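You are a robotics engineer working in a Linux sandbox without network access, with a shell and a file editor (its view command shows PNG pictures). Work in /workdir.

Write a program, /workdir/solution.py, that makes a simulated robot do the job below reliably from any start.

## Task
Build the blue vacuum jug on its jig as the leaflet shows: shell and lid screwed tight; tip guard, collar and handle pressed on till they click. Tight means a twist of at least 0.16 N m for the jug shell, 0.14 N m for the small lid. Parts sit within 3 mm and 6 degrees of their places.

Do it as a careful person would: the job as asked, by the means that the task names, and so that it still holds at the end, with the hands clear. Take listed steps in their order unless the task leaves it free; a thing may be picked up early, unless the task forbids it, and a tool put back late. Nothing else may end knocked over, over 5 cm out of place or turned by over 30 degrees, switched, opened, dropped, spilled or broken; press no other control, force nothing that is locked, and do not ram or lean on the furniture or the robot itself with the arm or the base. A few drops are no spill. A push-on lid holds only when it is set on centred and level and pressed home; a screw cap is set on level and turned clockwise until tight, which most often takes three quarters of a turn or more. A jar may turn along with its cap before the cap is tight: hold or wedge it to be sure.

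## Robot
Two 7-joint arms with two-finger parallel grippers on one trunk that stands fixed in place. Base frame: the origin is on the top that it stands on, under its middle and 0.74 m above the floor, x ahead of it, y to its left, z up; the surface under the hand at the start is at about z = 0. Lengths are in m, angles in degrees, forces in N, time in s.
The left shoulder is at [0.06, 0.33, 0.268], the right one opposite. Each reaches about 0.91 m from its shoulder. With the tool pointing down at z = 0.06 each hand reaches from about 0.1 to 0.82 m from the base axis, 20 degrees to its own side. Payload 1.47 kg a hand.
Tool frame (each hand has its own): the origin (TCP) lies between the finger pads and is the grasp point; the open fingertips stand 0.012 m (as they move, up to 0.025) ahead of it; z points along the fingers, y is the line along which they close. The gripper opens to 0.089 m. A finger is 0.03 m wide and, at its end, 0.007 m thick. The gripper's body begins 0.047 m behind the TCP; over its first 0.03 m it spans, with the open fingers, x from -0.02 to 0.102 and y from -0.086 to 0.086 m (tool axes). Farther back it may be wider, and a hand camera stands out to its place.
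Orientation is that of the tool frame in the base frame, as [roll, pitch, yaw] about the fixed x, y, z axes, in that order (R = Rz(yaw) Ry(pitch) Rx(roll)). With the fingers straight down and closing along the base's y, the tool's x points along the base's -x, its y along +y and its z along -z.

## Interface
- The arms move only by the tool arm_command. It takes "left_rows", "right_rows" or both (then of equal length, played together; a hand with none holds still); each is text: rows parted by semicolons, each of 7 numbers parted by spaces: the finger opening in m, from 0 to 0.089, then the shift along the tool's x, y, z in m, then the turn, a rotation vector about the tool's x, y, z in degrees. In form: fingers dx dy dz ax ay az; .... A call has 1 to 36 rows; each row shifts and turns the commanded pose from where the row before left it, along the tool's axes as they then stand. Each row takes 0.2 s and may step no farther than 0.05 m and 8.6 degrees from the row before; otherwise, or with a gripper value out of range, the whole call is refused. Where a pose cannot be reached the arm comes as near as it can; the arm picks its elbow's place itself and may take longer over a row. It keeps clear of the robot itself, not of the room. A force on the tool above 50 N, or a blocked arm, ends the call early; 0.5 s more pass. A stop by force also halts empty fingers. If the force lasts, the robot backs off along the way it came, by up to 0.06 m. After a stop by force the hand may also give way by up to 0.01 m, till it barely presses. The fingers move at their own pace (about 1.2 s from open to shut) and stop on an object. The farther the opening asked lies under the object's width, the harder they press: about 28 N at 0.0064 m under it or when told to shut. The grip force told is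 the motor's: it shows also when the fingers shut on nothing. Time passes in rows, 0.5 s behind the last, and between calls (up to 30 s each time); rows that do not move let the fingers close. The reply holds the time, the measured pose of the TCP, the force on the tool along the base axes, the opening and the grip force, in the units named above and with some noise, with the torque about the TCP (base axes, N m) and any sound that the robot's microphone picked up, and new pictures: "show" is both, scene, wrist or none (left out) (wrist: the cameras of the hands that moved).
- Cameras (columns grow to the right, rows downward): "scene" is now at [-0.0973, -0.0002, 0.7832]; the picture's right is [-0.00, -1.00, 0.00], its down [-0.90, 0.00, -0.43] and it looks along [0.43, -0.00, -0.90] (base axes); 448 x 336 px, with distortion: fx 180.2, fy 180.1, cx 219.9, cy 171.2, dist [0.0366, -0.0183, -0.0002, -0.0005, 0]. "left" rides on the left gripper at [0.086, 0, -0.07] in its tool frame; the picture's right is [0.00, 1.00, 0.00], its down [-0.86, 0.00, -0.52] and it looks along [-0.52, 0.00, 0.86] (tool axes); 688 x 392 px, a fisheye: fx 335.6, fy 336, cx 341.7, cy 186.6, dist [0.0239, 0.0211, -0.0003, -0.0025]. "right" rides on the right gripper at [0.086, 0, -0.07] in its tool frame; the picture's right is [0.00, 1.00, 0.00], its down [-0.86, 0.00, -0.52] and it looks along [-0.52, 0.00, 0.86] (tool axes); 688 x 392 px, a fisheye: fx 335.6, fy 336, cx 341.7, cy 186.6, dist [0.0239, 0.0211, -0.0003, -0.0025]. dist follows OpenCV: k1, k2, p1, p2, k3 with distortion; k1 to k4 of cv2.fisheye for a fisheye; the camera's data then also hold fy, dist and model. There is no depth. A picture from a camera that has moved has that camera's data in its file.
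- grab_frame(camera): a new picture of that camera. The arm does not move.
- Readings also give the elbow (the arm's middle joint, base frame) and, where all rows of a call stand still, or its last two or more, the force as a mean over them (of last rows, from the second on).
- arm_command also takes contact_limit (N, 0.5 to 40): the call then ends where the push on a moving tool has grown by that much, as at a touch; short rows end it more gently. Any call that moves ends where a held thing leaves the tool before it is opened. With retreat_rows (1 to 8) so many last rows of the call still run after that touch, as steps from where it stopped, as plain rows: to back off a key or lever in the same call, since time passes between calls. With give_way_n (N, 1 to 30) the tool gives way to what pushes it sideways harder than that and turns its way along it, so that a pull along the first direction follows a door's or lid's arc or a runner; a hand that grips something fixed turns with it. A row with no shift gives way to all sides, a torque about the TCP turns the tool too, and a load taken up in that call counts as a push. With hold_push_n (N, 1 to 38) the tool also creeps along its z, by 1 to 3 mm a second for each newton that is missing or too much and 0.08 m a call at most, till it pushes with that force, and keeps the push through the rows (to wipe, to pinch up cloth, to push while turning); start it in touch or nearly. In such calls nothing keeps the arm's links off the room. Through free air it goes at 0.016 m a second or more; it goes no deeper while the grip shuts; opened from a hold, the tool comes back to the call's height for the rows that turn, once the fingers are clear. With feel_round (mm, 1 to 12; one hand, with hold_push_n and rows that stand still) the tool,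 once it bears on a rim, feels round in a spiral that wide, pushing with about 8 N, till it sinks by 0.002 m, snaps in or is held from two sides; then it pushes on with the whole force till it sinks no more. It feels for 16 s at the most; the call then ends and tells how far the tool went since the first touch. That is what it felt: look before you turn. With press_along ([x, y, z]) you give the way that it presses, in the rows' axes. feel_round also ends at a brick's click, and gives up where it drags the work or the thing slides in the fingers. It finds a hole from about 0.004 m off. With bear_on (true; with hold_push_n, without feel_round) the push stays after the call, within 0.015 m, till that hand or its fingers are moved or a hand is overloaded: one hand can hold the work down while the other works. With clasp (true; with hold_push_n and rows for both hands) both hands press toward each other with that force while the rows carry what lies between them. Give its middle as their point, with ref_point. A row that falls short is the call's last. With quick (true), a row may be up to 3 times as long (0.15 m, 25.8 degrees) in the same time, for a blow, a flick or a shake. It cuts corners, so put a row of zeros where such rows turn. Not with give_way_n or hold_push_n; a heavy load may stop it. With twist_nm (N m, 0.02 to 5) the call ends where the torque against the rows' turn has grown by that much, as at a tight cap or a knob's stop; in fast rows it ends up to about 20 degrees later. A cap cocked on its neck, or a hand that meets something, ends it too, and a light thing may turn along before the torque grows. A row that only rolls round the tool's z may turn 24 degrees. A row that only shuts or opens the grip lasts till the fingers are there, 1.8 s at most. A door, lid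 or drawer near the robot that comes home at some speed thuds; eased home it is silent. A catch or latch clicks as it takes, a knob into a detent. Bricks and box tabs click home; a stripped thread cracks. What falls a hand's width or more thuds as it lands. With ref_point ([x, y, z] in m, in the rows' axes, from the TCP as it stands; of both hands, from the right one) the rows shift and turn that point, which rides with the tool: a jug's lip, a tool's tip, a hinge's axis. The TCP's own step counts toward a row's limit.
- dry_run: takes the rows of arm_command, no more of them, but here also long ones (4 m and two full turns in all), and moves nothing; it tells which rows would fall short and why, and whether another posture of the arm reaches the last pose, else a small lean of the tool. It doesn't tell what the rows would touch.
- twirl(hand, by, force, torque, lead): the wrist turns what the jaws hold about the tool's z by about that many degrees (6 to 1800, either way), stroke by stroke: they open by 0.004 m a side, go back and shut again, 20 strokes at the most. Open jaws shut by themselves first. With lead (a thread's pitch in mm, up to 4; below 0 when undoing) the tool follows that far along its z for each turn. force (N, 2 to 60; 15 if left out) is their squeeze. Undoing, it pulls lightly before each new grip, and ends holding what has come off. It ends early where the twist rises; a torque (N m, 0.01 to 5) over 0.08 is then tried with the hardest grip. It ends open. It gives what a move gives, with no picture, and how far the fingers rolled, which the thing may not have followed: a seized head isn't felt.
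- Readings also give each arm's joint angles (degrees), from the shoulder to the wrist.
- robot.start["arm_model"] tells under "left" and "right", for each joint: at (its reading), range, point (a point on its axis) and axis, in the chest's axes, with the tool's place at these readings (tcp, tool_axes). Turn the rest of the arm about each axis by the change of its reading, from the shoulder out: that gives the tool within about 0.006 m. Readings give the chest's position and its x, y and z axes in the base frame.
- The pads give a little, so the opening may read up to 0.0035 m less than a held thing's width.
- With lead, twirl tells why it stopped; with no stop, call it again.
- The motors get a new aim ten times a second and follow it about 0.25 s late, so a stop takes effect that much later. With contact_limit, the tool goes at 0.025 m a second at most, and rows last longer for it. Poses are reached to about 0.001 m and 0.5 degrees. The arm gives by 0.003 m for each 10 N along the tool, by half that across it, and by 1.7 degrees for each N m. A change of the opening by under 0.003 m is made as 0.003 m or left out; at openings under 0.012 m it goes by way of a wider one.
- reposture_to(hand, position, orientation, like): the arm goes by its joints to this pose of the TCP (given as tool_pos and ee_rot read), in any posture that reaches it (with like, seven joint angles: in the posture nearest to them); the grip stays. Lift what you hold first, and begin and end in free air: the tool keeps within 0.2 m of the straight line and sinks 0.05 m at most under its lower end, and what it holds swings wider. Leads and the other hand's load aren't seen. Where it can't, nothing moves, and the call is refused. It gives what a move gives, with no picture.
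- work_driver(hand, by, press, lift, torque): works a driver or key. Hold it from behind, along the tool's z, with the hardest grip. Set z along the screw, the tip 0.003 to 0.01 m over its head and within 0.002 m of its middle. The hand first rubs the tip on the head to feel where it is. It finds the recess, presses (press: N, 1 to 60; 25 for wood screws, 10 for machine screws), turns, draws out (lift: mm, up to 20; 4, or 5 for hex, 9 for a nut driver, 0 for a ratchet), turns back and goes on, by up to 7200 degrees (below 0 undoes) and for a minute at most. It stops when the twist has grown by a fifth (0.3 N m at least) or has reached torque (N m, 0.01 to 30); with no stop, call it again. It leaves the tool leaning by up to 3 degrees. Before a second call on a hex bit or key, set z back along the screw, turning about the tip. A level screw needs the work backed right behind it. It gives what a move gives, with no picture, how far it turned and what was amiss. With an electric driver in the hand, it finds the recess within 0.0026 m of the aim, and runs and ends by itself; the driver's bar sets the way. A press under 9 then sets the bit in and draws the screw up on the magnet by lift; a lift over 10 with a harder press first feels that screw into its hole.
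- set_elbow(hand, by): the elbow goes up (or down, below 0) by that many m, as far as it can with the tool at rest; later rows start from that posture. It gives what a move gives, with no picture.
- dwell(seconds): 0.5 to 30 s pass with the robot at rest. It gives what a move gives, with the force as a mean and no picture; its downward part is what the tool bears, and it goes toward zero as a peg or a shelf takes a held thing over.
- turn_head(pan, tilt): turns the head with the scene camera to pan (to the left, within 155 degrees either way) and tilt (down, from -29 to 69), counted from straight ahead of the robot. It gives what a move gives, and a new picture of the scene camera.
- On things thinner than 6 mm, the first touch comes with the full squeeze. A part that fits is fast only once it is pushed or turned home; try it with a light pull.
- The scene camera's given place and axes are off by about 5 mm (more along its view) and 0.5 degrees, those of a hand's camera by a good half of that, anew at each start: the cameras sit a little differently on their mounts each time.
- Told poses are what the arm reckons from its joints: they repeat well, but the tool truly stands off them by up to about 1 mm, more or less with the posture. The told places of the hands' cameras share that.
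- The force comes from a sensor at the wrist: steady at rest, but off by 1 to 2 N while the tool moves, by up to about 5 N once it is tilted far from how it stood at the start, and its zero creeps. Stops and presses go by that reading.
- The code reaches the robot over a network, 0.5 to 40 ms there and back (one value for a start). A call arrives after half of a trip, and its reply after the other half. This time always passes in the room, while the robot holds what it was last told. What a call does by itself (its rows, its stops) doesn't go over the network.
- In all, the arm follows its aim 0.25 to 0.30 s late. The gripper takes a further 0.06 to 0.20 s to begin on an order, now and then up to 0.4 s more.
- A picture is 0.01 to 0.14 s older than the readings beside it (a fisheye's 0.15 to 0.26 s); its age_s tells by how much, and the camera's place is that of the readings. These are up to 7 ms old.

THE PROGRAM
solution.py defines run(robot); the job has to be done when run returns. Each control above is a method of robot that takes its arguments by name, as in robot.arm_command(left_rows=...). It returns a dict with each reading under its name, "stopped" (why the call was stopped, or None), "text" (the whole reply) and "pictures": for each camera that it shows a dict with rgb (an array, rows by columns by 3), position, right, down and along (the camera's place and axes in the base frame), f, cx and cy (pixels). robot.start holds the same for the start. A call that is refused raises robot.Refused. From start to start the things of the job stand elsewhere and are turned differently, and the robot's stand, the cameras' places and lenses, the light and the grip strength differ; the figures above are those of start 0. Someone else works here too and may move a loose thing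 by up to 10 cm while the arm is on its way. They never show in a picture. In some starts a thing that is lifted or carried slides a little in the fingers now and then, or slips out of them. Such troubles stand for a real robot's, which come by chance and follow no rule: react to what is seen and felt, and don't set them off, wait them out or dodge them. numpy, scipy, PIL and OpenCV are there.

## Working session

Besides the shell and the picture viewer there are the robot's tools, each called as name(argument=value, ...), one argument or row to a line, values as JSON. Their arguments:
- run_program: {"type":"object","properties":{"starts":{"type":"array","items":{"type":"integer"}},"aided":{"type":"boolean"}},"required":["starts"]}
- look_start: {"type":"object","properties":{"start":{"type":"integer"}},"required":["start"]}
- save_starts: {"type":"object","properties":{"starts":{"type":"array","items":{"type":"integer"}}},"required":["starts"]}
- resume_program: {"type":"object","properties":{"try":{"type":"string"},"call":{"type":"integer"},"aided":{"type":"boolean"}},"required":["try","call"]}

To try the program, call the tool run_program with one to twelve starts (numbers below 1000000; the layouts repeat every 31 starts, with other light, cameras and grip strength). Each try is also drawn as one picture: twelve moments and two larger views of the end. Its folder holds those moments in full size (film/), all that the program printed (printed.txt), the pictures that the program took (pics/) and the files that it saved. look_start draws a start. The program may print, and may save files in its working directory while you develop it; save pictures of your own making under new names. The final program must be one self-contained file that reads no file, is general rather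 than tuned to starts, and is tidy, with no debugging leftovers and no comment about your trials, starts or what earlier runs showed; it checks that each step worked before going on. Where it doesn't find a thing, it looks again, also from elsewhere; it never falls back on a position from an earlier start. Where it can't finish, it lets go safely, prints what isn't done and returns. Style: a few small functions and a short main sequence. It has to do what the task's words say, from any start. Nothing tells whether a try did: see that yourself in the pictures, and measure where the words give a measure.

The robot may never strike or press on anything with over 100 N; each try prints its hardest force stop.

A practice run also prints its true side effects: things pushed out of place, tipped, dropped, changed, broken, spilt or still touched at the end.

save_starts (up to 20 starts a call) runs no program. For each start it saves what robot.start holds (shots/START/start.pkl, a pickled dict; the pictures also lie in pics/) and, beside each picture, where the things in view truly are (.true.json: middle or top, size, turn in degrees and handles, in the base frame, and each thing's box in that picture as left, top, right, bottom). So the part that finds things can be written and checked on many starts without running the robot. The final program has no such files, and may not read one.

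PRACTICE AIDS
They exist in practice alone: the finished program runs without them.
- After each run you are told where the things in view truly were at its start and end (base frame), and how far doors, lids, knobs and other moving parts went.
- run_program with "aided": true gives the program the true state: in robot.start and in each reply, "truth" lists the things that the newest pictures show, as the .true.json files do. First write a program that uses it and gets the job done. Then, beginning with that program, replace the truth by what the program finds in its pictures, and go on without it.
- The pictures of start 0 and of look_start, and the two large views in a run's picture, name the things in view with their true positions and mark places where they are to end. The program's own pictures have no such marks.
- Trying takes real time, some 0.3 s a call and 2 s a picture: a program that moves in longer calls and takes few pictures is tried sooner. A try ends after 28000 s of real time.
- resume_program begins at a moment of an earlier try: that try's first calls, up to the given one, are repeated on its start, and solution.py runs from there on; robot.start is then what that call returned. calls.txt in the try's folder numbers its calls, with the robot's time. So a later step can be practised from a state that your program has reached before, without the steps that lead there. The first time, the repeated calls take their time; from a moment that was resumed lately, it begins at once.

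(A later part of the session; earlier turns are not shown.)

View /workdir/m1.png

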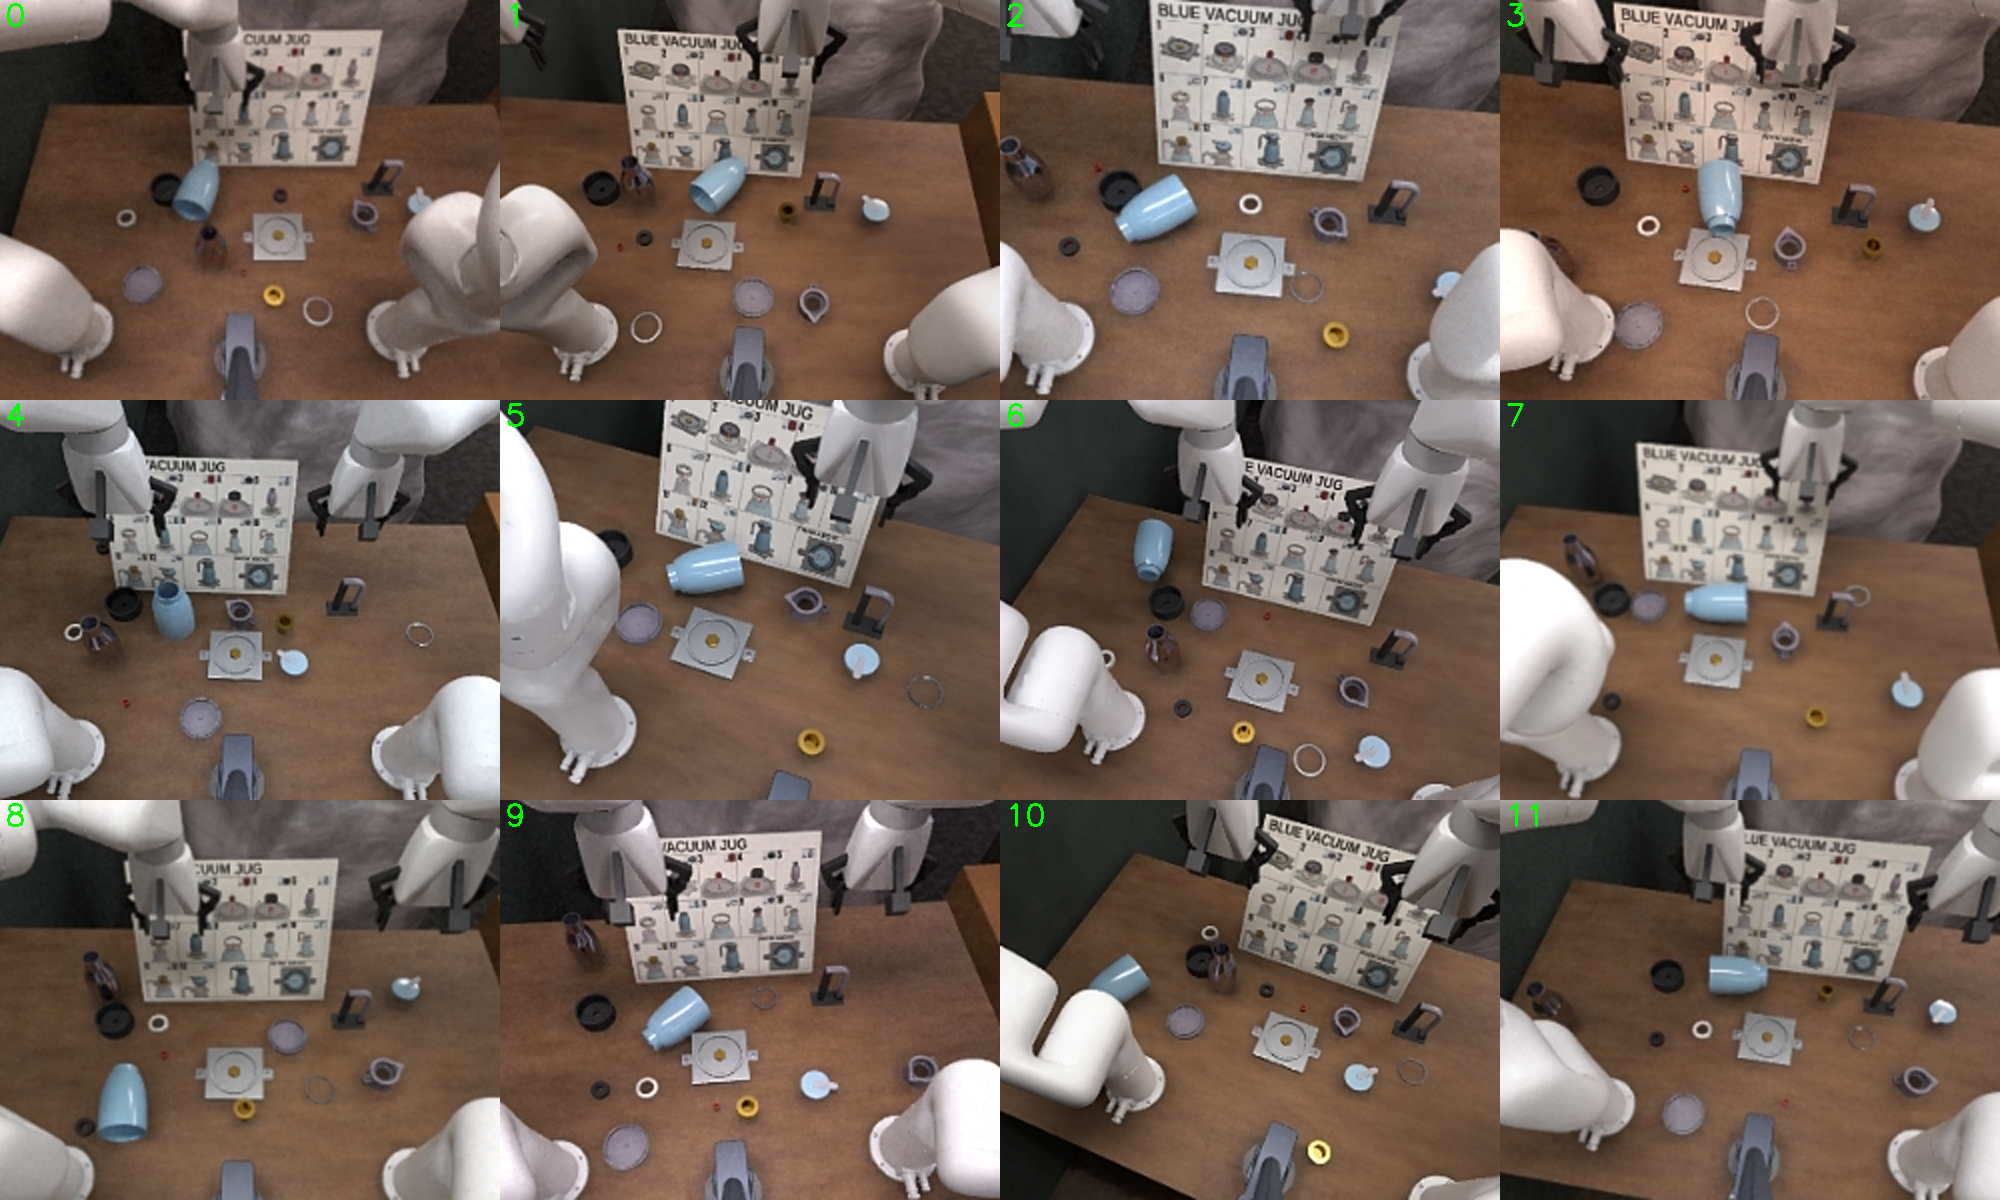

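```bash
mkdir -p /workdir/dev; cd /workdir; cat > dev/base.py <<'E'
import numpy as np, cv2, math
from scipy.spatial.transform import Rotation as Rot

def rpy(a): return Rot.from_euler('xyz', a, degrees=True).as_matrix()
def rz(a): return Rot.from_euler('z', a, degrees=True).as_matrix()
def ry(a): return Rot.from_euler('y', a, degrees=True).as_matrix()
def rx(a): return Rot.from_euler('x', a, degrees=True).as_matrix()
DOWN = np.array([[-1.,0,0],[0,1,0],[0,0,-1]])
class Bot:
    def __init__(s, robot):
        s.r=robot; s.last=robot.start; s.grip={h:robot.start[h+'_grip_width'] for h in('left','right')}
    def pose(s,h):
        return np.array(s.last[h+'_tool_pos']), rpy(s.last[h+'_ee_rot'])
    def call(s,name,**kw):
        r=getattr(s.r,name)(**kw)
        s.last={**s.last,**r}
        if r.get('stopped'): print('STOP',name,r['stopped'])
        return r
    def rows(s,h,pos,R,g=None,step=0.045,ang=8,n=None):
        p0,R0=s.pose(h)
        if g is not None: s.grip[h]=g
        d=np.array(pos)-p0; w=Rot.from_matrix(R0.T@R).as_rotvec(degrees=True)
        n=n or max(1,math.ceil(np.linalg.norm(d)/step),math.ceil(np.linalg.norm(w)/ang))
        out=[];Rc=R0
        for i in range(n):
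            out.append([s.grip[h],*(Rc.T@d/n),*(w/n)])
            Rc=Rc@Rot.from_rotvec(w/n,degrees=True).as_matrix()
        return out
    def send(s,h,rows,**kw):
        txt='; '.join(' '.join(f'{v:.5f}' for v in r) for r in rows)
        return s.call('arm_command',**{h+'_rows':txt},**kw)
    def move(s,h,pos,R=None,g=None,step=0.045,ang=8,n=None,**kw):
        if R is None: R=s.pose(h)[1]
        rows=s.rows(h,pos,R,g,step,ang,n)
        while rows:
            r=s.send(h,rows[:36],**kw); rows=rows[36:]
            if r.get('stopped'): break
        p,Rm=s.pose(h)
        print(h,'->',np.round(pos,4),'err mm',np.round((p-pos)*1000,1),'deg',round(np.linalg.norm(Rot.from_matrix(Rm.T@R).as_rotvec(degrees=True)),2),'q',s.last[h+'_joint angles'],'F',s.last[h+'_force'],'t',s.last['t'])
        return r
    def snap(s,cam):
        return s.r.grab_frame(camera=cam)['pictures'][cam]
CAM_P=np.array([0.086,0,-0.07])
CAM_R=np.array([[0,1,0],[-0.857,0,-0.516],[-0.516,0,0.857]]).T
def look_pose(target,dist,pitch,yaw=0):
    """tool pose so the camera looks at target from dist; pitch: tool tilt"""
    R=rz(yaw)@ry(-pitch)@DOWN
    along=R@CAM_R[:,2]
    c=np.array(target)-along*dist
    return c-R@CAM_P,R
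E
cat > solution.py <<'E'
import sys; sys.path.insert(0,'/workdir/dev')
from base import *
def run(robot):
    b=Bot(robot)
    b.move('left',[0.35,0.35,0.33],DOWN)
    r=b.move('right',[0.35,-0.2,0.33],DOWN)
    print(r['text']); print(r.keys())
    # leaflet plane: from (0.4875,z0) to (0.68,0.265)
    for fz in (0.8,0.5,0.2):
        for y in (-0.22,-0.09,0.04):
            t=np.array([0.4875+0.193*fz*0.8,y,0.265*fz])
            p,R=look_pose(t,0.19,15)
            b.move('right',p,R)
            b.snap('right')
E
```

```text
(no output)
```

run_program(
  starts=[19],
)

```text
start 19: the program ran to its end; ended at 18 s after 20 calls; force stops 0; side effects: none; picture: runs/004_start19/film.png
truly, at the start (base frame, m): small base cap middle [0.252, 0.073, 0.01], turned 5.0 degrees; rubber cushion middle [0.486, 0.224, 0.006], turned 19.0 degrees; glass liner middle [0.141, 0.181, 0.068], turned 121.0 degrees; neck gasket middle [0.41, 0.267, 0.006], turned 7.0 degrees; trim ring middle [0.132, 0.011, 0.002], turned -1.0 degrees; short strainer middle [0.156, -0.098, 0.021], turned 61.0 degrees; tip guard middle [0.377, -0.036, 0.006], turned -102.0 degrees; jug shell middle [0.403, 0.095, 0.042], turned 67.0 degrees; spout collar middle [0.395, -0.224, 0.018], turned -126.0 degrees; jug handle middle [0.415, -0.351, 0.064], turned 90.0 degrees; small lid middle [0.224, -0.289, 0.016], turned 11.0 degrees; leaflet middle [0.584, -0.09, 0.133], turned -90.0 degrees
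truly, at the end (base frame, m): small base cap middle [0.252, 0.073, 0.01], turned 5.0 degrees; rubber cushion middle [0.486, 0.224, 0.006], turned 19.0 degrees; glass liner middle [0.141, 0.181, 0.068], turned 121.0 degrees; neck gasket middle [0.41, 0.267, 0.006], turned 7.0 degrees; trim ring middle [0.132, 0.011, 0.002], turned -1.0 degrees; short strainer middle [0.156, -0.098, 0.021], turned 61.0 degrees; tip guard middle [0.377, -0.036, 0.006], turned -102.0 degrees; jug shell middle [0.403, 0.095, 0.042], turned 67.0 degrees; spout collar middle [0.395, -0.224, 0.018], turned -126.0 degrees; jug handle middle [0.415, -0.351, 0.064], turned 90.0 degrees; small lid middle [0.224, -0.289, 0.016], turned 11.0 degrees; leaflet middle [0.584, -0.09, 0.133], turned -90.0 degrees
 4.3
t: 4.3
left_tool_pos: [0.3502, 0.3496, 0.3311]
left_ee_rot: [180.0, 0.0, -180.0]
left_force: [0.1, 0.1, -0.2]
left_moment: [-0.02, 0.02, 0.0]
left_grip_width: 0.0889
left_gripper_force: 0.0
left_joint angles: [19.6, -38.8, -16.2, 132.2, -10.1, 85.6, -172.4]
left_elbow: [-0.0709, 0.392, 0.5281]
right_tool_pos: [0.35, -0.2006, 0.3301]
right_ee_rot: [180.0, 0.3, 180.0]
right_force: [0.1, -0.2, 0.0]
right_moment: [0.04, 0.01, 0.0]
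right_grip_width: 0.0889
right_gripper_force: 0.1
right_joint angles: [71.8, -40.3, -33.0, 128.2, -20.9, 87.2, -133.5]
right_elbow: [0.038, -0.4869, 0.5199]
right joints allow a turn about the tool's z of: [360.0, -100.0]
chest position: [0.0001, 0.0001, 0.268]
chest axes: [[1.0, 0.0, 0.0], [0.0, 1.0, 0.0], [0.0, 0.0, 1.0]]
head pan, tilt: [-6.0, 66.8]
dict_keys(['stopped', 'text', 't', 'left_tool_pos', 'left_ee_rot', 'left_force', 'left_moment', 'left_grip_width', 'left_gripper_force', 'left_joint angles', 'left_elbow', 'right_tool_pos', 'right_ee_rot', 'right_force', 'right_moment', 'right_grip_width', 'right_gripper_force', 'right_joint angles', 'right_elbow', "right joints allow a turn about the tool's z of", 'chest position', 'chest axes', 'head pan, tilt', 'pictures'])
right -> [ 0.5754 -0.22    0.2986] err mm [-0.2 -0.6 -1.2] deg 0.41 q [85.9, -5.0, -70.6, 111.5, -10.0, 56.4, -160.7] F [-1.6, 0.9, -0.2] t 6.1
right -> [ 0.5754 -0.09    0.2986] err mm [ 0.6  0.1 -0.4] deg 0.14 q [83.7, 14.0, -62.5, 100.9, 7.6, 58.9, -159.6] F [-1.2, 0.1, 0.1] t 7.2
right -> [0.5754 0.04   0.2986] err mm [-0.4  0.9 -0.4] deg 0.36 q [77.8, 31.1, -53.8, 80.4, 18.1, 67.2, -154.0] F [-0.9, 0.4, 0.2] t 8.4
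right -> [ 0.529  -0.22    0.2191] err mm [-0.9  0.6 -0.6] deg 0.33 q [84.8, -17.5, -66.8, 129.4, -28.3, 46.2, -145.5] F [-1.3, 0.4, 0.1] t 10.5
right -> [ 0.529  -0.09    0.2191] err mm [ 1.5 -0.6 -0.2] deg 0.4 q [96.2, 7.4, -68.5, 119.4, -0.6, 44.7, -150.7] F [-1.2, 0.3, 0.0] t 11.6
right -> [0.529  0.04   0.2191] err mm [-0.2  0.2 -0.7] deg 0.31 q [89.0, 27.0, -56.3, 100.4, 16.2, 52.7, -150.4] F [-0.9, 0.4, 0.2] t 12.8
right -> [ 0.4827 -0.22    0.1396] err mm [ 0.1  0.3 -1.1] deg 0.53 q [85.0, -18.4, -70.4, 143.6, -39.3, 33.2, -135.3] F [-1.3, 0.1, 0.1] t 14.8
right -> [ 0.4827 -0.09    0.1396] err mm [ 0.3 -1.8  0. ] deg 0.32 q [102.9, 8.1, -71.6, 134.0, 0.0, 30.9, -147.7] F [-1.2, 0.7, -0.1] t 16.7
right -> [0.4827 0.04   0.1396] err mm [-0.6  1.  -0.5] deg 0.16 q [94.2, 26.5, -53.9, 114.7, 16.6, 39.0, -146.8] F [-1.2, 0.6, -0.2] t 18.0
```

```bash
cd /workdir; ls runs/004_start19 runs/004_start19/pics; cat runs/004_start19/calls.txt | cut -c1-200 | head -5; python3 - <<'E'
import cv2,numpy as np,glob
fs=sorted(glob.glob('/workdir/runs/004_start19/pics/*right.png'))[-9:]
ims=[cv2.rotate(cv2.imread(f),cv2.ROTATE_180) for f in fs]
cv2.imwrite('/workdir/m1.png',np.vstack([np.hstack(ims[i*3:i*3+3][::-1]) for i in range(3)]))
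E
```

```text
runs/004_start19:
calls.txt
film
film.png
pics
printed.txt
solution.py

runs/004_start19/pics:
000_left.json
000_left.png
000_right.json
000_right.png
000_scene.json
000_scene.png
005_right.json
005_right.png
007_right.json
007_right.png
009_right.json
009_right.png
011_right.json
011_right.png
014_right.json
014_right.png
016_right.json
016_right.png
018_right.json
018_right.png
021_right.json
021_right.png
023_right.json
023_right.png
1 2.8 s arm_command
2 4.3 s arm_command
3 6.1 s arm_command
4 6.1 s grab_frame
5 7.2 s arm_command
```

View /workdir/m1.png

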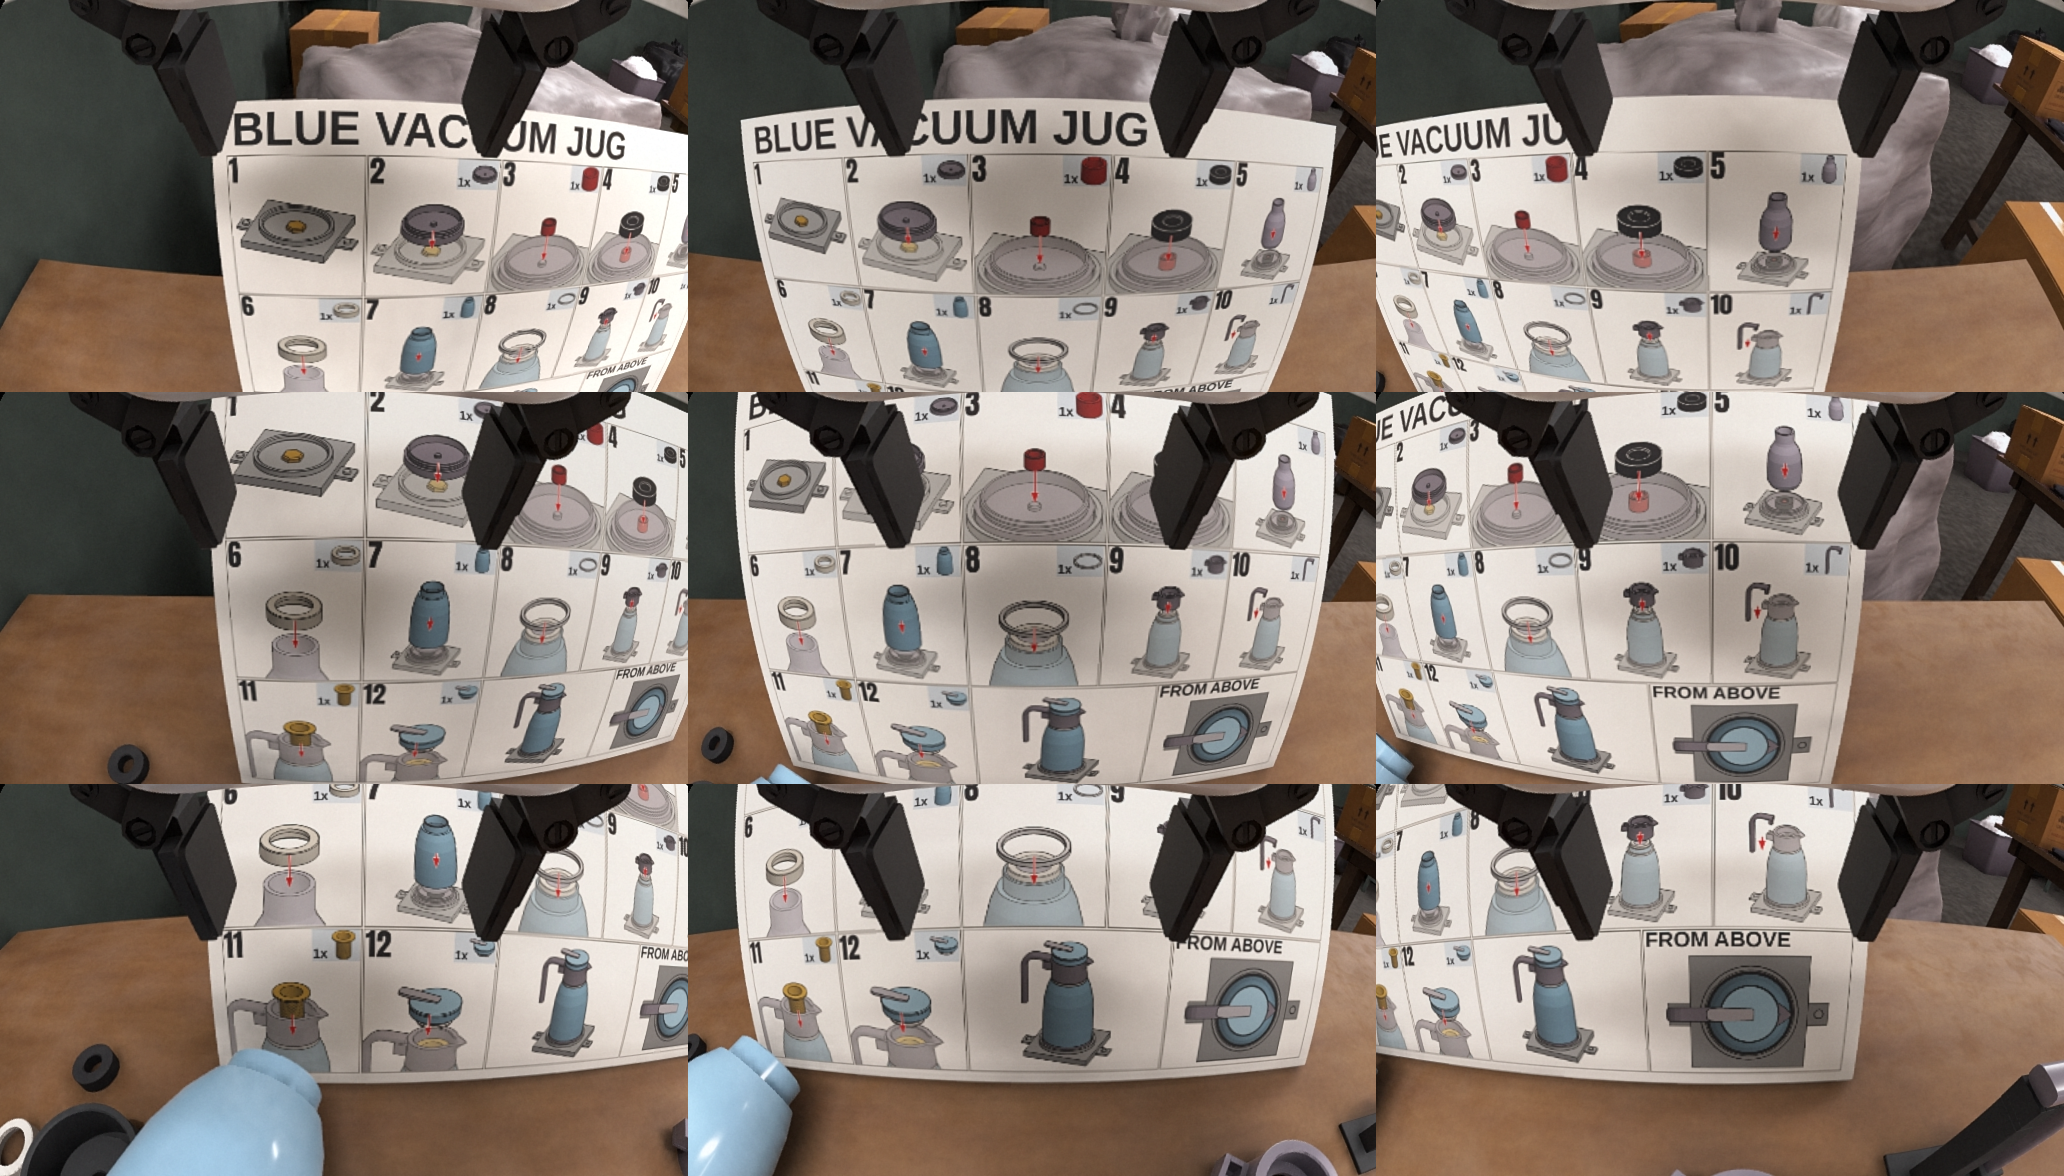

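View /workdir/runs/004_start19/film.png

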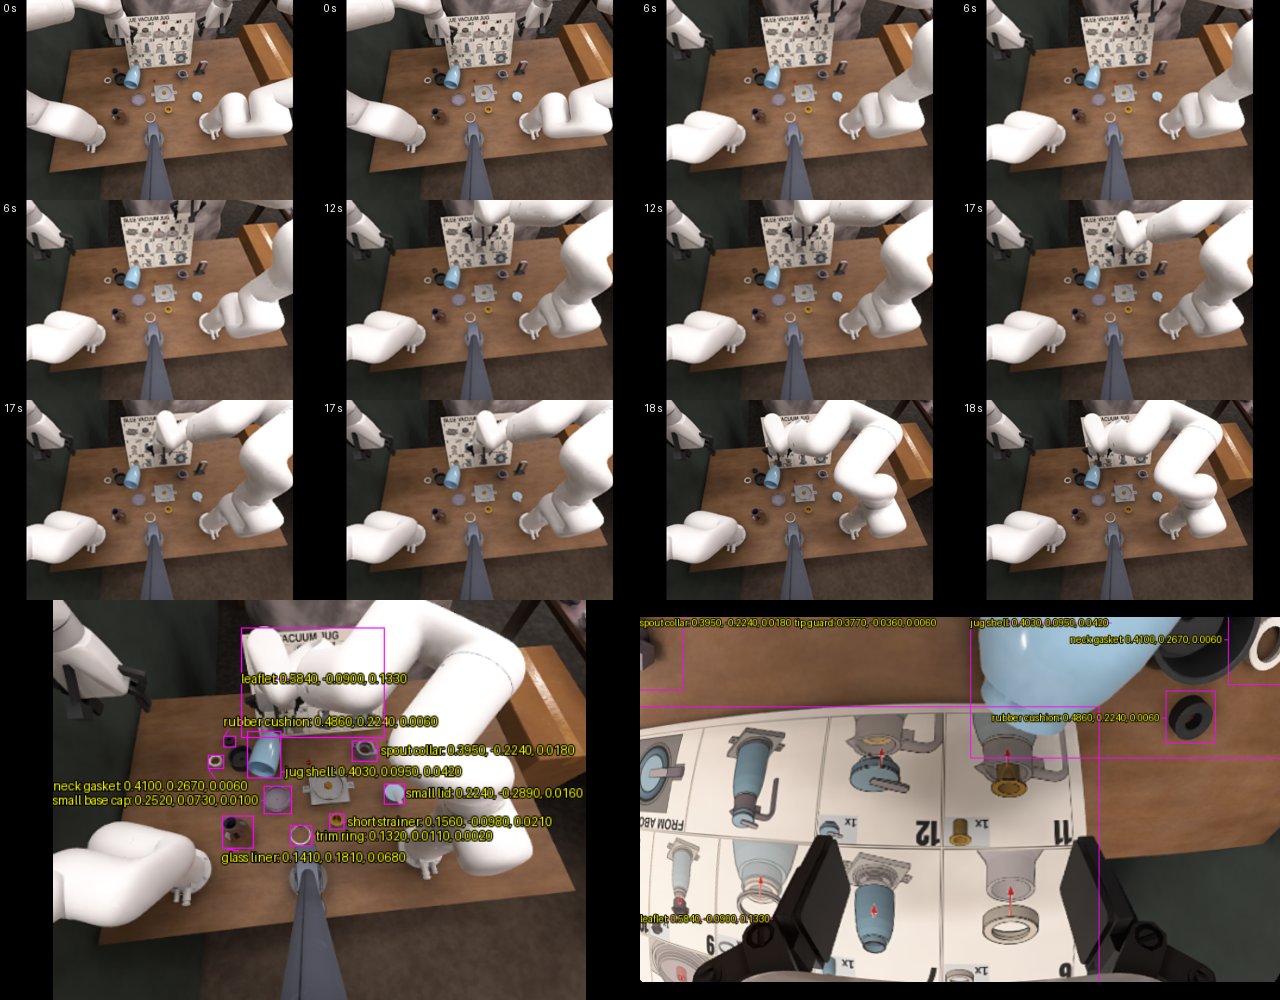

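```bash
cd /workdir; ls runs/004_start19/film; python3 - <<'E'
import cv2,numpy as np,glob
ims=[]
for s in [12,13,15,17,18,20,21,22,23,26,28,30]:
    im=cv2.imread(f'/workdir/shots/{s}/pics/000_scene.png')
    c=im[60:250,90:340]
    c=cv2.resize(c,None,fx=1.7,fy=1.7,interpolation=cv2.INTER_CUBIC)
    cv2.putText(c,str(s),(5,25),0,1,(0,255,0),2)
    ims.append(c)
cv2.imwrite('/workdir/m1.png',np.vstack([np.hstack(ims[i*4:i*4+4]) for i in range(3)]))
E
```

```text
00_0s.png
01_0s.png
02_6s.png
03_6s.png
04_6s.png
05_12s.png
06_12s.png
07_17s.png
08_17s.png
09_17s.png
10_18s.png
11_18s.png
```

View /workdir/m1.png

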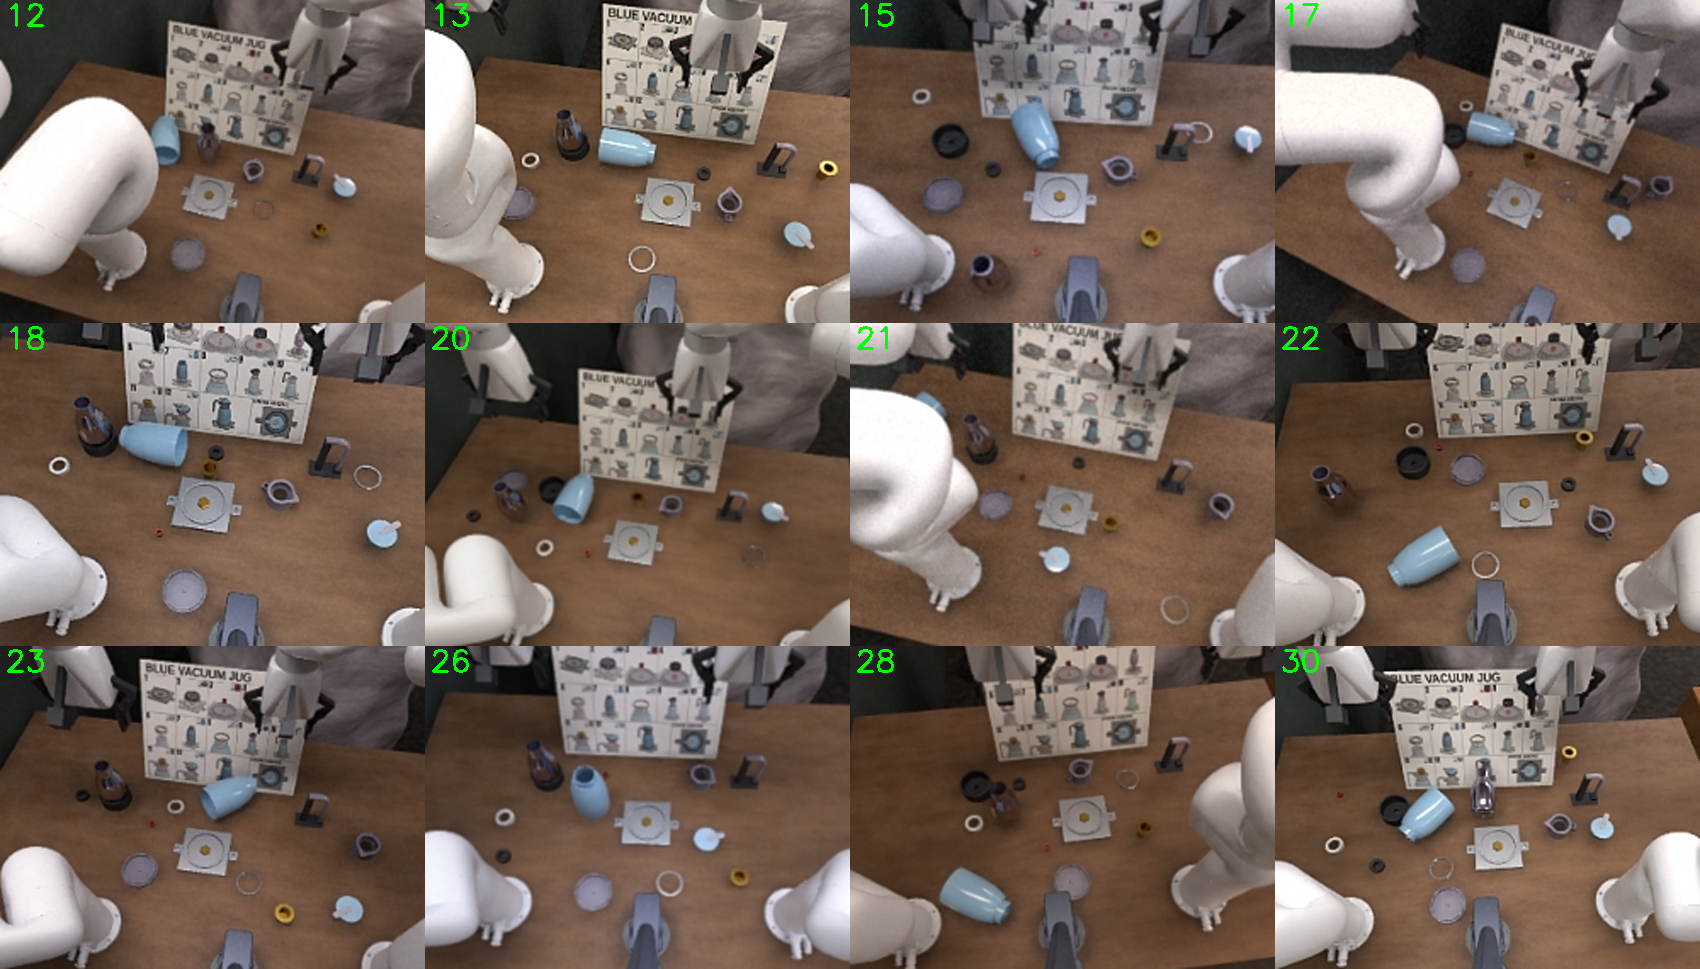

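```bash
cd /workdir; cat >> dev/base.py <<'E'

class Cam:
    def __init__(s,d,img=None):
        s.p=np.array(d['position'],float); R=np.array([d['right'],d['down'],d['along']],float).T
        u,_,v=np.linalg.svd(R); s.R=u@v
        s.f=np.array([d['f'],d['fy']]); s.c=np.array([d['cx'],d['cy']]); s.k=np.array(d['dist'],float); s.fish=d['model']=='fisheye'
        s.img=d.get('rgb') if img is None else img
    def project(s,P):
        q=(np.asarray(P,float)-s.p)@s.R
        if s.fish:
            r=np.hypot(q[...,0],q[...,1])+1e-12; t=np.arctan2(r,q[...,2]); t2=t*t; k=s.k
            d=t*(1+t2*(k[0]+t2*(k[1]+t2*(k[2]+t2*k[3]))))
            return q[...,:2]*(d/r)[...,None]*s.f+s.c
        x=q[...,:2]/q[...,2:]; r2=(x*x).sum(-1,keepdims=True); k=s.k
        return x*(1+k[0]*r2+k[1]*r2*r2)*s.f+s.c
    def ray(s,uv):
        x=(np.asarray(uv,float)-s.c)/s.f; d=np.linalg.norm(x,axis=-1)+1e-12; t=d.copy(); k=s.k
        for _ in range(12):
            t2=t*t
            t=d/((1+t2*(k[0]+t2*(k[1]+t2*(k[2]+t2*k[3])))) if s.fish else (1+k[0]*t2+k[1]*t2*t2))
        if not s.fish: t=np.arctan(t)
        q=np.concatenate([x*(np.sin(t)/d)[...,None],np.cos(t)[...,None]],-1)
        return q@s.R.T
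    def hit(s,uv,z):
        r=s.ray(uv); return s.p+r*((z-s.p[2])/r[...,2:])
    def plane(s,o,u,v,n,m,res):
        a=(np.arange(m)-(m-1)/2)*res; b=(np.arange(n)-(n-1)/2)*res
        P=np.array(o)+a[None,:,None]*np.array(u)+b[:,None,None]*np.array(v)
        uv=s.project(P).astype(np.float32)
        return cv2.remap(s.img,uv[...,0],uv[...,1],cv2.INTER_CUBIC)
    def top(s,c,z,half,res):
        n=int(2*half/res); return s.plane([c[0],c[1],z],[0,-1,0],[-1,0,0],n,n,res)
def load(path):
    import json
    return Cam(json.load(open(path.replace('.png','.json'))),cv2.imread(path)[...,::-1].copy())
def save(path,img): cv2.imwrite(path,np.ascontiguousarray(img[...,::-1]))
def grid(ims,n):
    h=max(i.shape[0] for i in ims); w=max(i.shape[1] for i in ims)
    ims=[cv2.copyMakeBorder(i,0,h-i.shape[0],0,w-i.shape[1],0) for i in ims]
    while len(ims)%n: ims.append(ims[0]*0)
    return np.vstack([np.hstack(ims[i:i+n]) for i in range(0,len(ims),n)])
def truth(s):
    import json
    D={}
    for c in ['scene','left','right']:
        for t in json.load(open(f'/workdir/shots/{s%31}/pics/000_{c}.true.json'))['things']: D[t['name']]=t
    return D
E
python3 - <<'E'
import sys; sys.path.insert(0,'dev')
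from base import *
for s in range(31):
    c=load(f'shots/{s}/pics/000_scene.png'); T=truth(s)
    h=T['jug handle']['centre']
    g=[h[0]-0.155,h[1]+0.271]
    t=c.top(g,0.012,0.08,0.001).astype(float)
    m=(t[...,0]-t[...,2]>50)&(t[...,1]-t[...,2]>35); m[:55]=0;m[-55:]=0;m[:,:55]=0;m[:,-55:]=0
    yy,xx=np.nonzero(m)
    print(s,np.round([g[0]-(yy.mean()-79.5)*.001,g[1]-(xx.mean()-79.5)*.001],3),np.round(g,3),end=' | ')
E
cat > solution.py <<'E'
import sys,pickle,time; sys.path.insert(0,'/workdir/dev')
from base import *
def run(robot):
    b=Bot(robot); T=truth(26)
    print(robot.start['truth'][0])
    T['jig']={'centre':[0.26,0.02,0.01]}
    T['cup']={'centre':[0.405,0.28,0.02]}
    out={}
    b.move('right',[0.35,-0.45,0.33],DOWN)
    b.move('left',[0.35,0.45,0.33],DOWN)
    for h,names in (('left',['small base cap','neck gasket','rubber cushion','tip guard','jug shell','glass liner']),('right',['jig','spout collar','jug handle','small lid','trim ring','short strainer'])):
        for n in names:
            c=np.array(T[n]['centre']); out[n]=[]
            top=T[n].get('foot_top_z',[0,.02])[1]
            for pitch,yaw in ((0,0),(-25,0),(0,-70 if h=='left' else 70)):
                if n=='tip guard': yaw=yaw*0.3
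                p,R=look_pose([c[0],c[1],top],0.15,pitch,yaw)
                q=b.pose(h)[0]
                if np.linalg.norm((q-p)[:2])>0.1 or pitch==0:
                    b.move(h,[q[0],q[1],0.2]); b.move(h,[p[0],p[1],0.2],R)
                b.move(h,p,R)
                out[n].append(b.snap(h))
        q=b.pose(h)[0]; b.move(h,[q[0],q[1],0.25])
        b.move(h,[0.35,0.45 if h=='left' else -0.45,0.33],DOWN)
    pickle.dump(out,open('/workdir/dev/close26.pkl','wb'))
E
```

```text
0 [ 0.284 -0.091] [ 0.26 -0.08] | 1 [0.282 0.116] [0.26 0.12] | 2 [0.228 0.017] [0.21 0.02] | 3 [0.224 0.111] [0.21 0.12] | 4 [0.284 0.019] [0.26 0.02] | 5 [0.282 0.214] [0.26 0.22] | 6 [0.222 0.064] [0.21 0.07] | 7 [0.285 0.116] [0.26 0.12] | 8 [0.281 0.012] [0.26 0.02] | 9 [0.282 0.012] [0.26 0.02] | 10 [0.272 0.062] [0.26 0.07] | 11 [0.285 0.016] [0.26 0.02] | 12 [0.275 0.16 ] [0.26 0.17] | 13 [0.277 0.012] [0.26 0.02] | 14 [0.281 0.107] [0.26 0.12] | 15 [0.228 0.053] [0.21 0.07] | 16 [0.281 0.009] [0.26 0.02] | 17 [0.278 0.154] [0.26 0.17] | 18 [0.282 0.107] [0.26 0.12] | 19 [ 0.282 -0.09 ] [ 0.26 -0.08] | 20 [0.278 0.113] [0.26 0.12] | 21 [0.279 0.113] [0.26 0.12] | 22 [ 0.281 -0.089] [ 0.26 -0.08] | 23 [0.278 0.108] [0.26 0.12] | 24 [0.283 0.016] [0.26 0.02] | 25 [ 0.278 -0.092] [ 0.26 -0.08] | 26 [0.285 0.018] [0.26 0.02] | 27 [ 0.277 -0.094] [ 0.26 -0.08] | 28 [ 0.277 -0.089] [ 0.26 -0.08] | 29 [0.281 0.008] [0.26 0.02] | 30 [ 0.233 -0.033] [ 0.21 -0.03] | 
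```

run_program(
  starts=[26],
  aided=true,
)

```text
start 26: the program ran to its end; ended at 141 s after 130 calls; force stops 0; side effects: pressed on wallx- with the arm or base; picture: runs/005_start26/film.png
truly, at the start (base frame, m): small base cap middle [0.095, 0.125, 0.01], turned -117.0 degrees; rubber cushion middle [0.176, 0.354, 0.006], turned -30.0 degrees; glass liner middle [0.405, 0.28, 0.072], turned -90.0 degrees; neck gasket middle [0.28, 0.372, 0.006], turned -160.0 degrees; trim ring middle [0.125, -0.051, 0.002], turned -100.0 degrees; short strainer middle [0.137, -0.207, 0.021], turned -161.0 degrees; tip guard middle [0.421, 0.127, 0.006], turned 21.0 degrees; jug shell middle [0.332, 0.153, 0.068], turned -115.0 degrees; spout collar middle [0.416, -0.13, 0.018], turned -127.0 degrees; jug handle middle [0.415, -0.251, 0.064], turned 90.0 degrees; small lid middle [0.235, -0.145, 0.016], turned 105.0 degrees; leaflet middle [0.584, 0.035, 0.133], turned -90.0 degrees
truly, at the end (base frame, m): small base cap middle [0.095, 0.125, 0.01], turned -117.0 degrees; rubber cushion middle [0.176, 0.354, 0.006], turned -30.0 degrees; glass liner middle [0.405, 0.28, 0.072], turned -90.0 degrees; neck gasket middle [0.28, 0.372, 0.006], turned -160.0 degrees; trim ring middle [0.125, -0.051, 0.002], turned -100.0 degrees; short strainer middle [0.203, -0.215, 0.021], turned -163.0 degrees; tip guard middle [0.421, 0.127, 0.006], turned 21.0 degrees; jug shell middle [0.333, 0.153, 0.068], turned -114.0 degrees; spout collar middle [0.416, -0.13, 0.018], turned -127.0 degrees; jug handle middle [0.415, -0.251, 0.064], turned 90.0 degrees; small lid middle [0.235, -0.145, 0.016], turned 105.0 degrees; leaflet middle [0.584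, 0.035, 0.133], turned -90.0 degrees
9.9] F [0.1, 0.1, 0.3] t 111.1
right -> [ 0.2379 -0.1369  0.0905] err mm [-1.   0.3 -0. ] deg 0.2 q [121.9, -95.4, -73.2, 160.7, -75.7, 100.5, -146.9] F [-0.3, 0.1, 0.7] t 112.4
right -> [ 0.2369 -0.1366  0.2   ] err mm [ 0.3 -0.7 -0.2] deg 0.3 q [129.2, -90.0, -51.9, 150.5, -55.7, 107.4, -144.9] F [0.0, 0.2, 0.3] t 113.6
right -> [ 0.1336 -0.051   0.2   ] err mm [ 0.5  1.4 -0.2] deg 0.42 q [139.1, -59.5, -51.3, 149.0, -42.8, 81.4, -64.9] F [-0.1, 0.1, 0.3] t 115.9
right -> [ 0.1336 -0.051   0.0636] err mm [-0.1 -0.4  0.1] deg 0.1 q [143.7, -50.7, -76.8, 159.6, -62.8, 58.0, -60.0] F [0.0, 0.2, 0.0] t 117.3
right -> [ 0.1575 -0.051   0.0544] err mm [ 0.1 -0.4 -0.6] deg 0.41 q [141.0, -65.0, -92.1, 150.1, -51.2, 61.9, -83.8] F [-0.3, 0.0, 1.1] t 118.7
right -> [ 0.1576 -0.0514  0.2   ] err mm [-0.8  0.8  0.8] deg 0.5 q [135.6, -66.7, -65.2, 142.6, -32.1, 80.4, -81.1] F [0.3, -0.1, 0.6] t 120.0
right -> [ 0.1279 -0.0429  0.2   ] err mm [-0.3  0.1 -0.5] deg 0.32 q [151.3, -70.8, -55.6, 146.9, -50.9, 91.1, -125.6] F [-0.2, -0.1, 0.3] t 122.5
right -> [ 0.1279 -0.0429  0.0635] err mm [ 0.2 -0.6 -0.3] deg 0.2 q [151.7, -69.9, -80.7, 156.9, -73.3, 75.2, -122.0] F [0.0, -0.4, 0.1] t 123.9
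right -> [ 0.1281 -0.0435  0.2   ] err mm [ 0.  -0.7  0.3] deg 0.32 q [150.6, -70.9, -55.1, 147.3, -50.9, 90.9, -125.7] F [-0.4, 0.1, 0.2] t 125.2
right -> [ 0.1456 -0.207   0.2   ] err mm [-1.  -0.2 -0.2] deg 0.24 q [107.3, -91.9, -31.1, 166.5, -32.2, 103.3, -79.7] F [0.2, 0.2, 0.3] t 127.7
right -> [ 0.1456 -0.207   0.1006] err mm [-0.2  0.2  0.5] deg 0.41 q [96.3, -99.9, -54.4, 181.0, -53.9, 99.4, -82.7] F [0.1, -0.2, 0.3] t 128.8
right -> [ 0.1695 -0.207   0.0914] err mm [-0.3  0.6  0.4] deg 0.3 q [99.5, -93.8, -77.3, 164.3, -53.8, 98.9, -92.5] F [-0.2, -0.2, 0.8] t 130.9
right -> [ 0.1692 -0.2064  0.2   ] err mm [ 1.1 -0.6 -0.5] deg 0.1 q [107.7, -91.4, -55.1, 154.4, -32.6, 105.8, -86.8] F [-0.1, 0.1, 0.6] t 132.8
right -> [ 0.1399 -0.1989  0.2   ] err mm [10.9 -3.6  0.1] deg 25.42 q [52.1, -62.5, -2.9, 164.5, 1.8, 86.0, -175.5] F [0.1, -0.1, 0.3] t 136.2
right -> [ 0.1399 -0.1989  0.1005] err mm [11.  -3.6 99.6] deg 25.55 q [52.1, -62.5, -2.9, 164.4, 1.8, 86.0, -175.5] F [-0.1, -0.1, 0.5] t 137.0
right -> [ 0.1509 -0.2025  0.25  ] err mm [-0.6  0.8  0.3] deg 0.22 q [60.0, -62.2, -7.5, 156.0, -1.5, 93.4, -169.2] F [0.1, 0.0, 0.4] t 137.9
right -> [ 0.35 -0.45  0.33] err mm [ 0.1  0.5 -0.1] deg 0.17 q [55.8, -59.7, -44.5, 126.1, -38.2, 101.5, -159.6] F [0.0, 0.0, 0.3] t 140.8
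```

```bash
cd /workdir; ls dev runs/*start26
```

```text
dev:
__pycache__
base.py
close26.pkl

runs/005_start26:
calls.txt
film
film.png
pics
printed.txt
solution.py
```

```bash
cd /workdir; head -c 600 runs/005_start26/printed.txt; echo; grep -n -v "deg 0\.[0-9]* q" runs/005_start26/printed.txt | cut -c1-220; python3 - <<'E'
import sys,pickle; sys.path.insert(0,'dev')
from base import *
o=pickle.load(open('dev/close26.pkl','rb'))
ims=[]
for n in ['jig','small base cap','neck gasket','rubber cushion']:
    for d in o[n]:
        ims.append(cv2.resize(d['rgb'][20:350,152:532],None,fx=1.5,fy=1.5,interpolation=cv2.INTER_CUBIC))
save('m1.png',grid(ims,3))
E
```

```text
{'name': 'small base cap', 'centre': [0.095, 0.125, 0.01], 'size': [0.087, 0.087, 0.02], 'yaw': -117.0, 'tilt': 0, 'foot_top_z': [0.0, 0.02]}
right -> [ 0.35 -0.45  0.33] err mm [ 0.5  0.5 -0.2] deg 0.0 q [49.0, -54.2, -43.2, 126.7, -34.0, 97.1, -164.6] F [0.2, 0.1, 0.0] t 2.7
left -> [0.35 0.45 0.33] err mm [0.8 0.5 0. ] deg 0.0 q [50.8, -55.4, -43.8, 126.4, -35.1, 98.2, -163.5] F [0.1, -0.3, -0.3] t 5.0
STOP arm_command stopped in row 3 (left hand): the arm was blocked (forearm on something outside); the commanded pose is now the measured one
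left -> [0.3508 0.4505 0.2   ] err mm [-0.1 -1.7 
1:{'name': 'small base cap', 'centre': [0.095, 0.125, 0.01], 'size': [0.087, 0.087, 0.02], 'yaw': -117.0, 'tilt': 0, 'foot_top_z': [0.0, 0.02]}
4:STOP arm_command stopped in row 3 (left hand): the arm was blocked (forearm on something outside); the commanded pose is now the measured one
13:left -> [0.2886 0.372  0.2   ] err mm [-1.532e+02 -2.041e+02  1.000e-01] deg 55.7 q [81.6, -68.2, -12.9, 166.7, -12.3, 81.2, -157.1] F [0.0, -0.2, 0.3] t 20.0
14:left -> [0.2886 0.372  0.0696] err mm [-153.1 -204.2  130.6] deg 55.8 q [81.7, -68.0, -12.8, 166.6, -12.3, 81.2, -157.0] F [0.0, -0.1, 0.0] t 20.7
16:left -> [0.3125 0.372  0.2   ] err mm [-161.3 -185.8   -0.5] deg 55.75 q [57.5, -66.6, -1.0, 166.7, 0.0, 81.9, -174.1] F [-0.2, 0.1, -0.1] t 22.6
17:left -> [0.3125 0.372  0.0604] err mm [-161.1 -185.9  138.9] deg 55.71 q [57.6, -66.5, -1.1, 166.7, 0.0, 81.8, -174.0] F [0.0, 0.2, -0.1] t 23.3
19:left -> [0.2829 0.3639 0.2   ] err mm [-131.6 -177.9    0.5] deg 18.84 q [57.7, -66.5, -1.1, 166.5, 0.0, 81.9, -174.0] F [-0.1, 0.5, 0.0] t 24.8
20:left -> [0.2829 0.3639 0.0695] err mm [-131.6 -177.9  131. ] deg 18.84 q [57.7, -66.5, -1.1, 166.5, 0.0, 81.9, -174.0] F [0.0, 0.4, 0.0] t 25.5
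22:left -> [0.1846 0.354  0.2   ] err mm [ -33.3 -168.     0.5] deg 51.33 q [57.7, -66.5, -1.1, 166.5, 0.0, 81.9, -174.0] F [0.0, 0.4, 0.1] t 27.0
23:left -> [0.1846 0.354  0.0706] err mm [ -33.3 -168.   130. ] deg 51.33 q [57.7, -66.5, -1.1, 166.5, 0.0, 81.9, -174.0] F [-0.2, 0.4, -0.2] t 27.7
25:left -> [0.2085 0.354  0.2   ] err mm [ -57.  -166.9   -0.7] deg 55.26 q [55.8, -66.7, 0.3, 166.7, 1.2, 82.0, -175.1] F [-0.1, -0.1, 0.1] t 29.1
26:left -> [0.2085 0.354  0.0614] err mm [ -57.  -167.   137.9] deg 55.22 q [55.8, -66.6, 0.3, 166.7, 1.2, 82.0, -175.1] F [-0.2, -0.2, 0.3] t 29.9
28:left -> [0.1789 0.3459 0.2   ] err mm [-2.740e+01 -1.587e+02  1.000e-01] deg 19.35 q [55.8, -66.6, 0.3, 166.6, 1.2, 82.1, -175.1] F [-0.1, 0.1, 0.0] t 31.3
29:left -> [0.1789 0.3459 0.0705] err mm [ -27.4 -158.7  129.6] deg 19.34 q [55.8, -66.6, 0.3, 166.6, 1.2, 82.1, -175.1] F [0.2, -0.2, 0.0] t 32.0
49:STOP arm_command stopped in row 10 (left hand): the arm was blocked; the commanded pose is now the measured one
50:left -> [0.4079 0.2719 0.2   ] err mm [6.8 0.5 2.4] deg 11.77 q [106.9, -80.0, -62.4, 131.6, -62.6, 107.2, -174.6] F [2.9, 0.2, 0.1] t 61.6
51:STOP arm_command stopped in row 2 (left hand): the arm was blocked; the commanded pose is now the measured one
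52:left -> [0.4079 0.2719 0.1985] err mm [ 5.4 -9.7  5.1] deg 11.38 q [108.7, -79.7, -62.2, 131.5, -62.9, 107.4, -173.4] F [-0.4, 0.5, 0.1] t 63.2
54:STOP arm_command stopped in row 3 (left hand): the arm was blocked (upper arm on something outside); the commanded pose is now the measured one
55:left -> [0.35 0.45 0.33] err mm [  50.5 -166.9  -65.2] deg 48.85 q [105.1, -75.7, -54.1, 127.3, -55.1, 111.3, -166.0] F [0.2, 0.2, 0.1] t 66.3
96:right -> [ 0.1399 -0.1989  0.2   ] err mm [10.9 -3.6  0.1] deg 25.42 q [52.1, -62.5, -2.9, 164.5, 1.8, 86.0, -175.5] F [0.1, -0.1, 0.3] t 136.2
97:right -> [ 0.1399 -0.1989  0.1005] err mm [11.  -3.6 99.6] deg 25.55 q [52.1, -62.5, -2.9, 164.4, 1.8, 86.0, -175.5] F [-0.1, -0.1, 0.5] t 137.0
```

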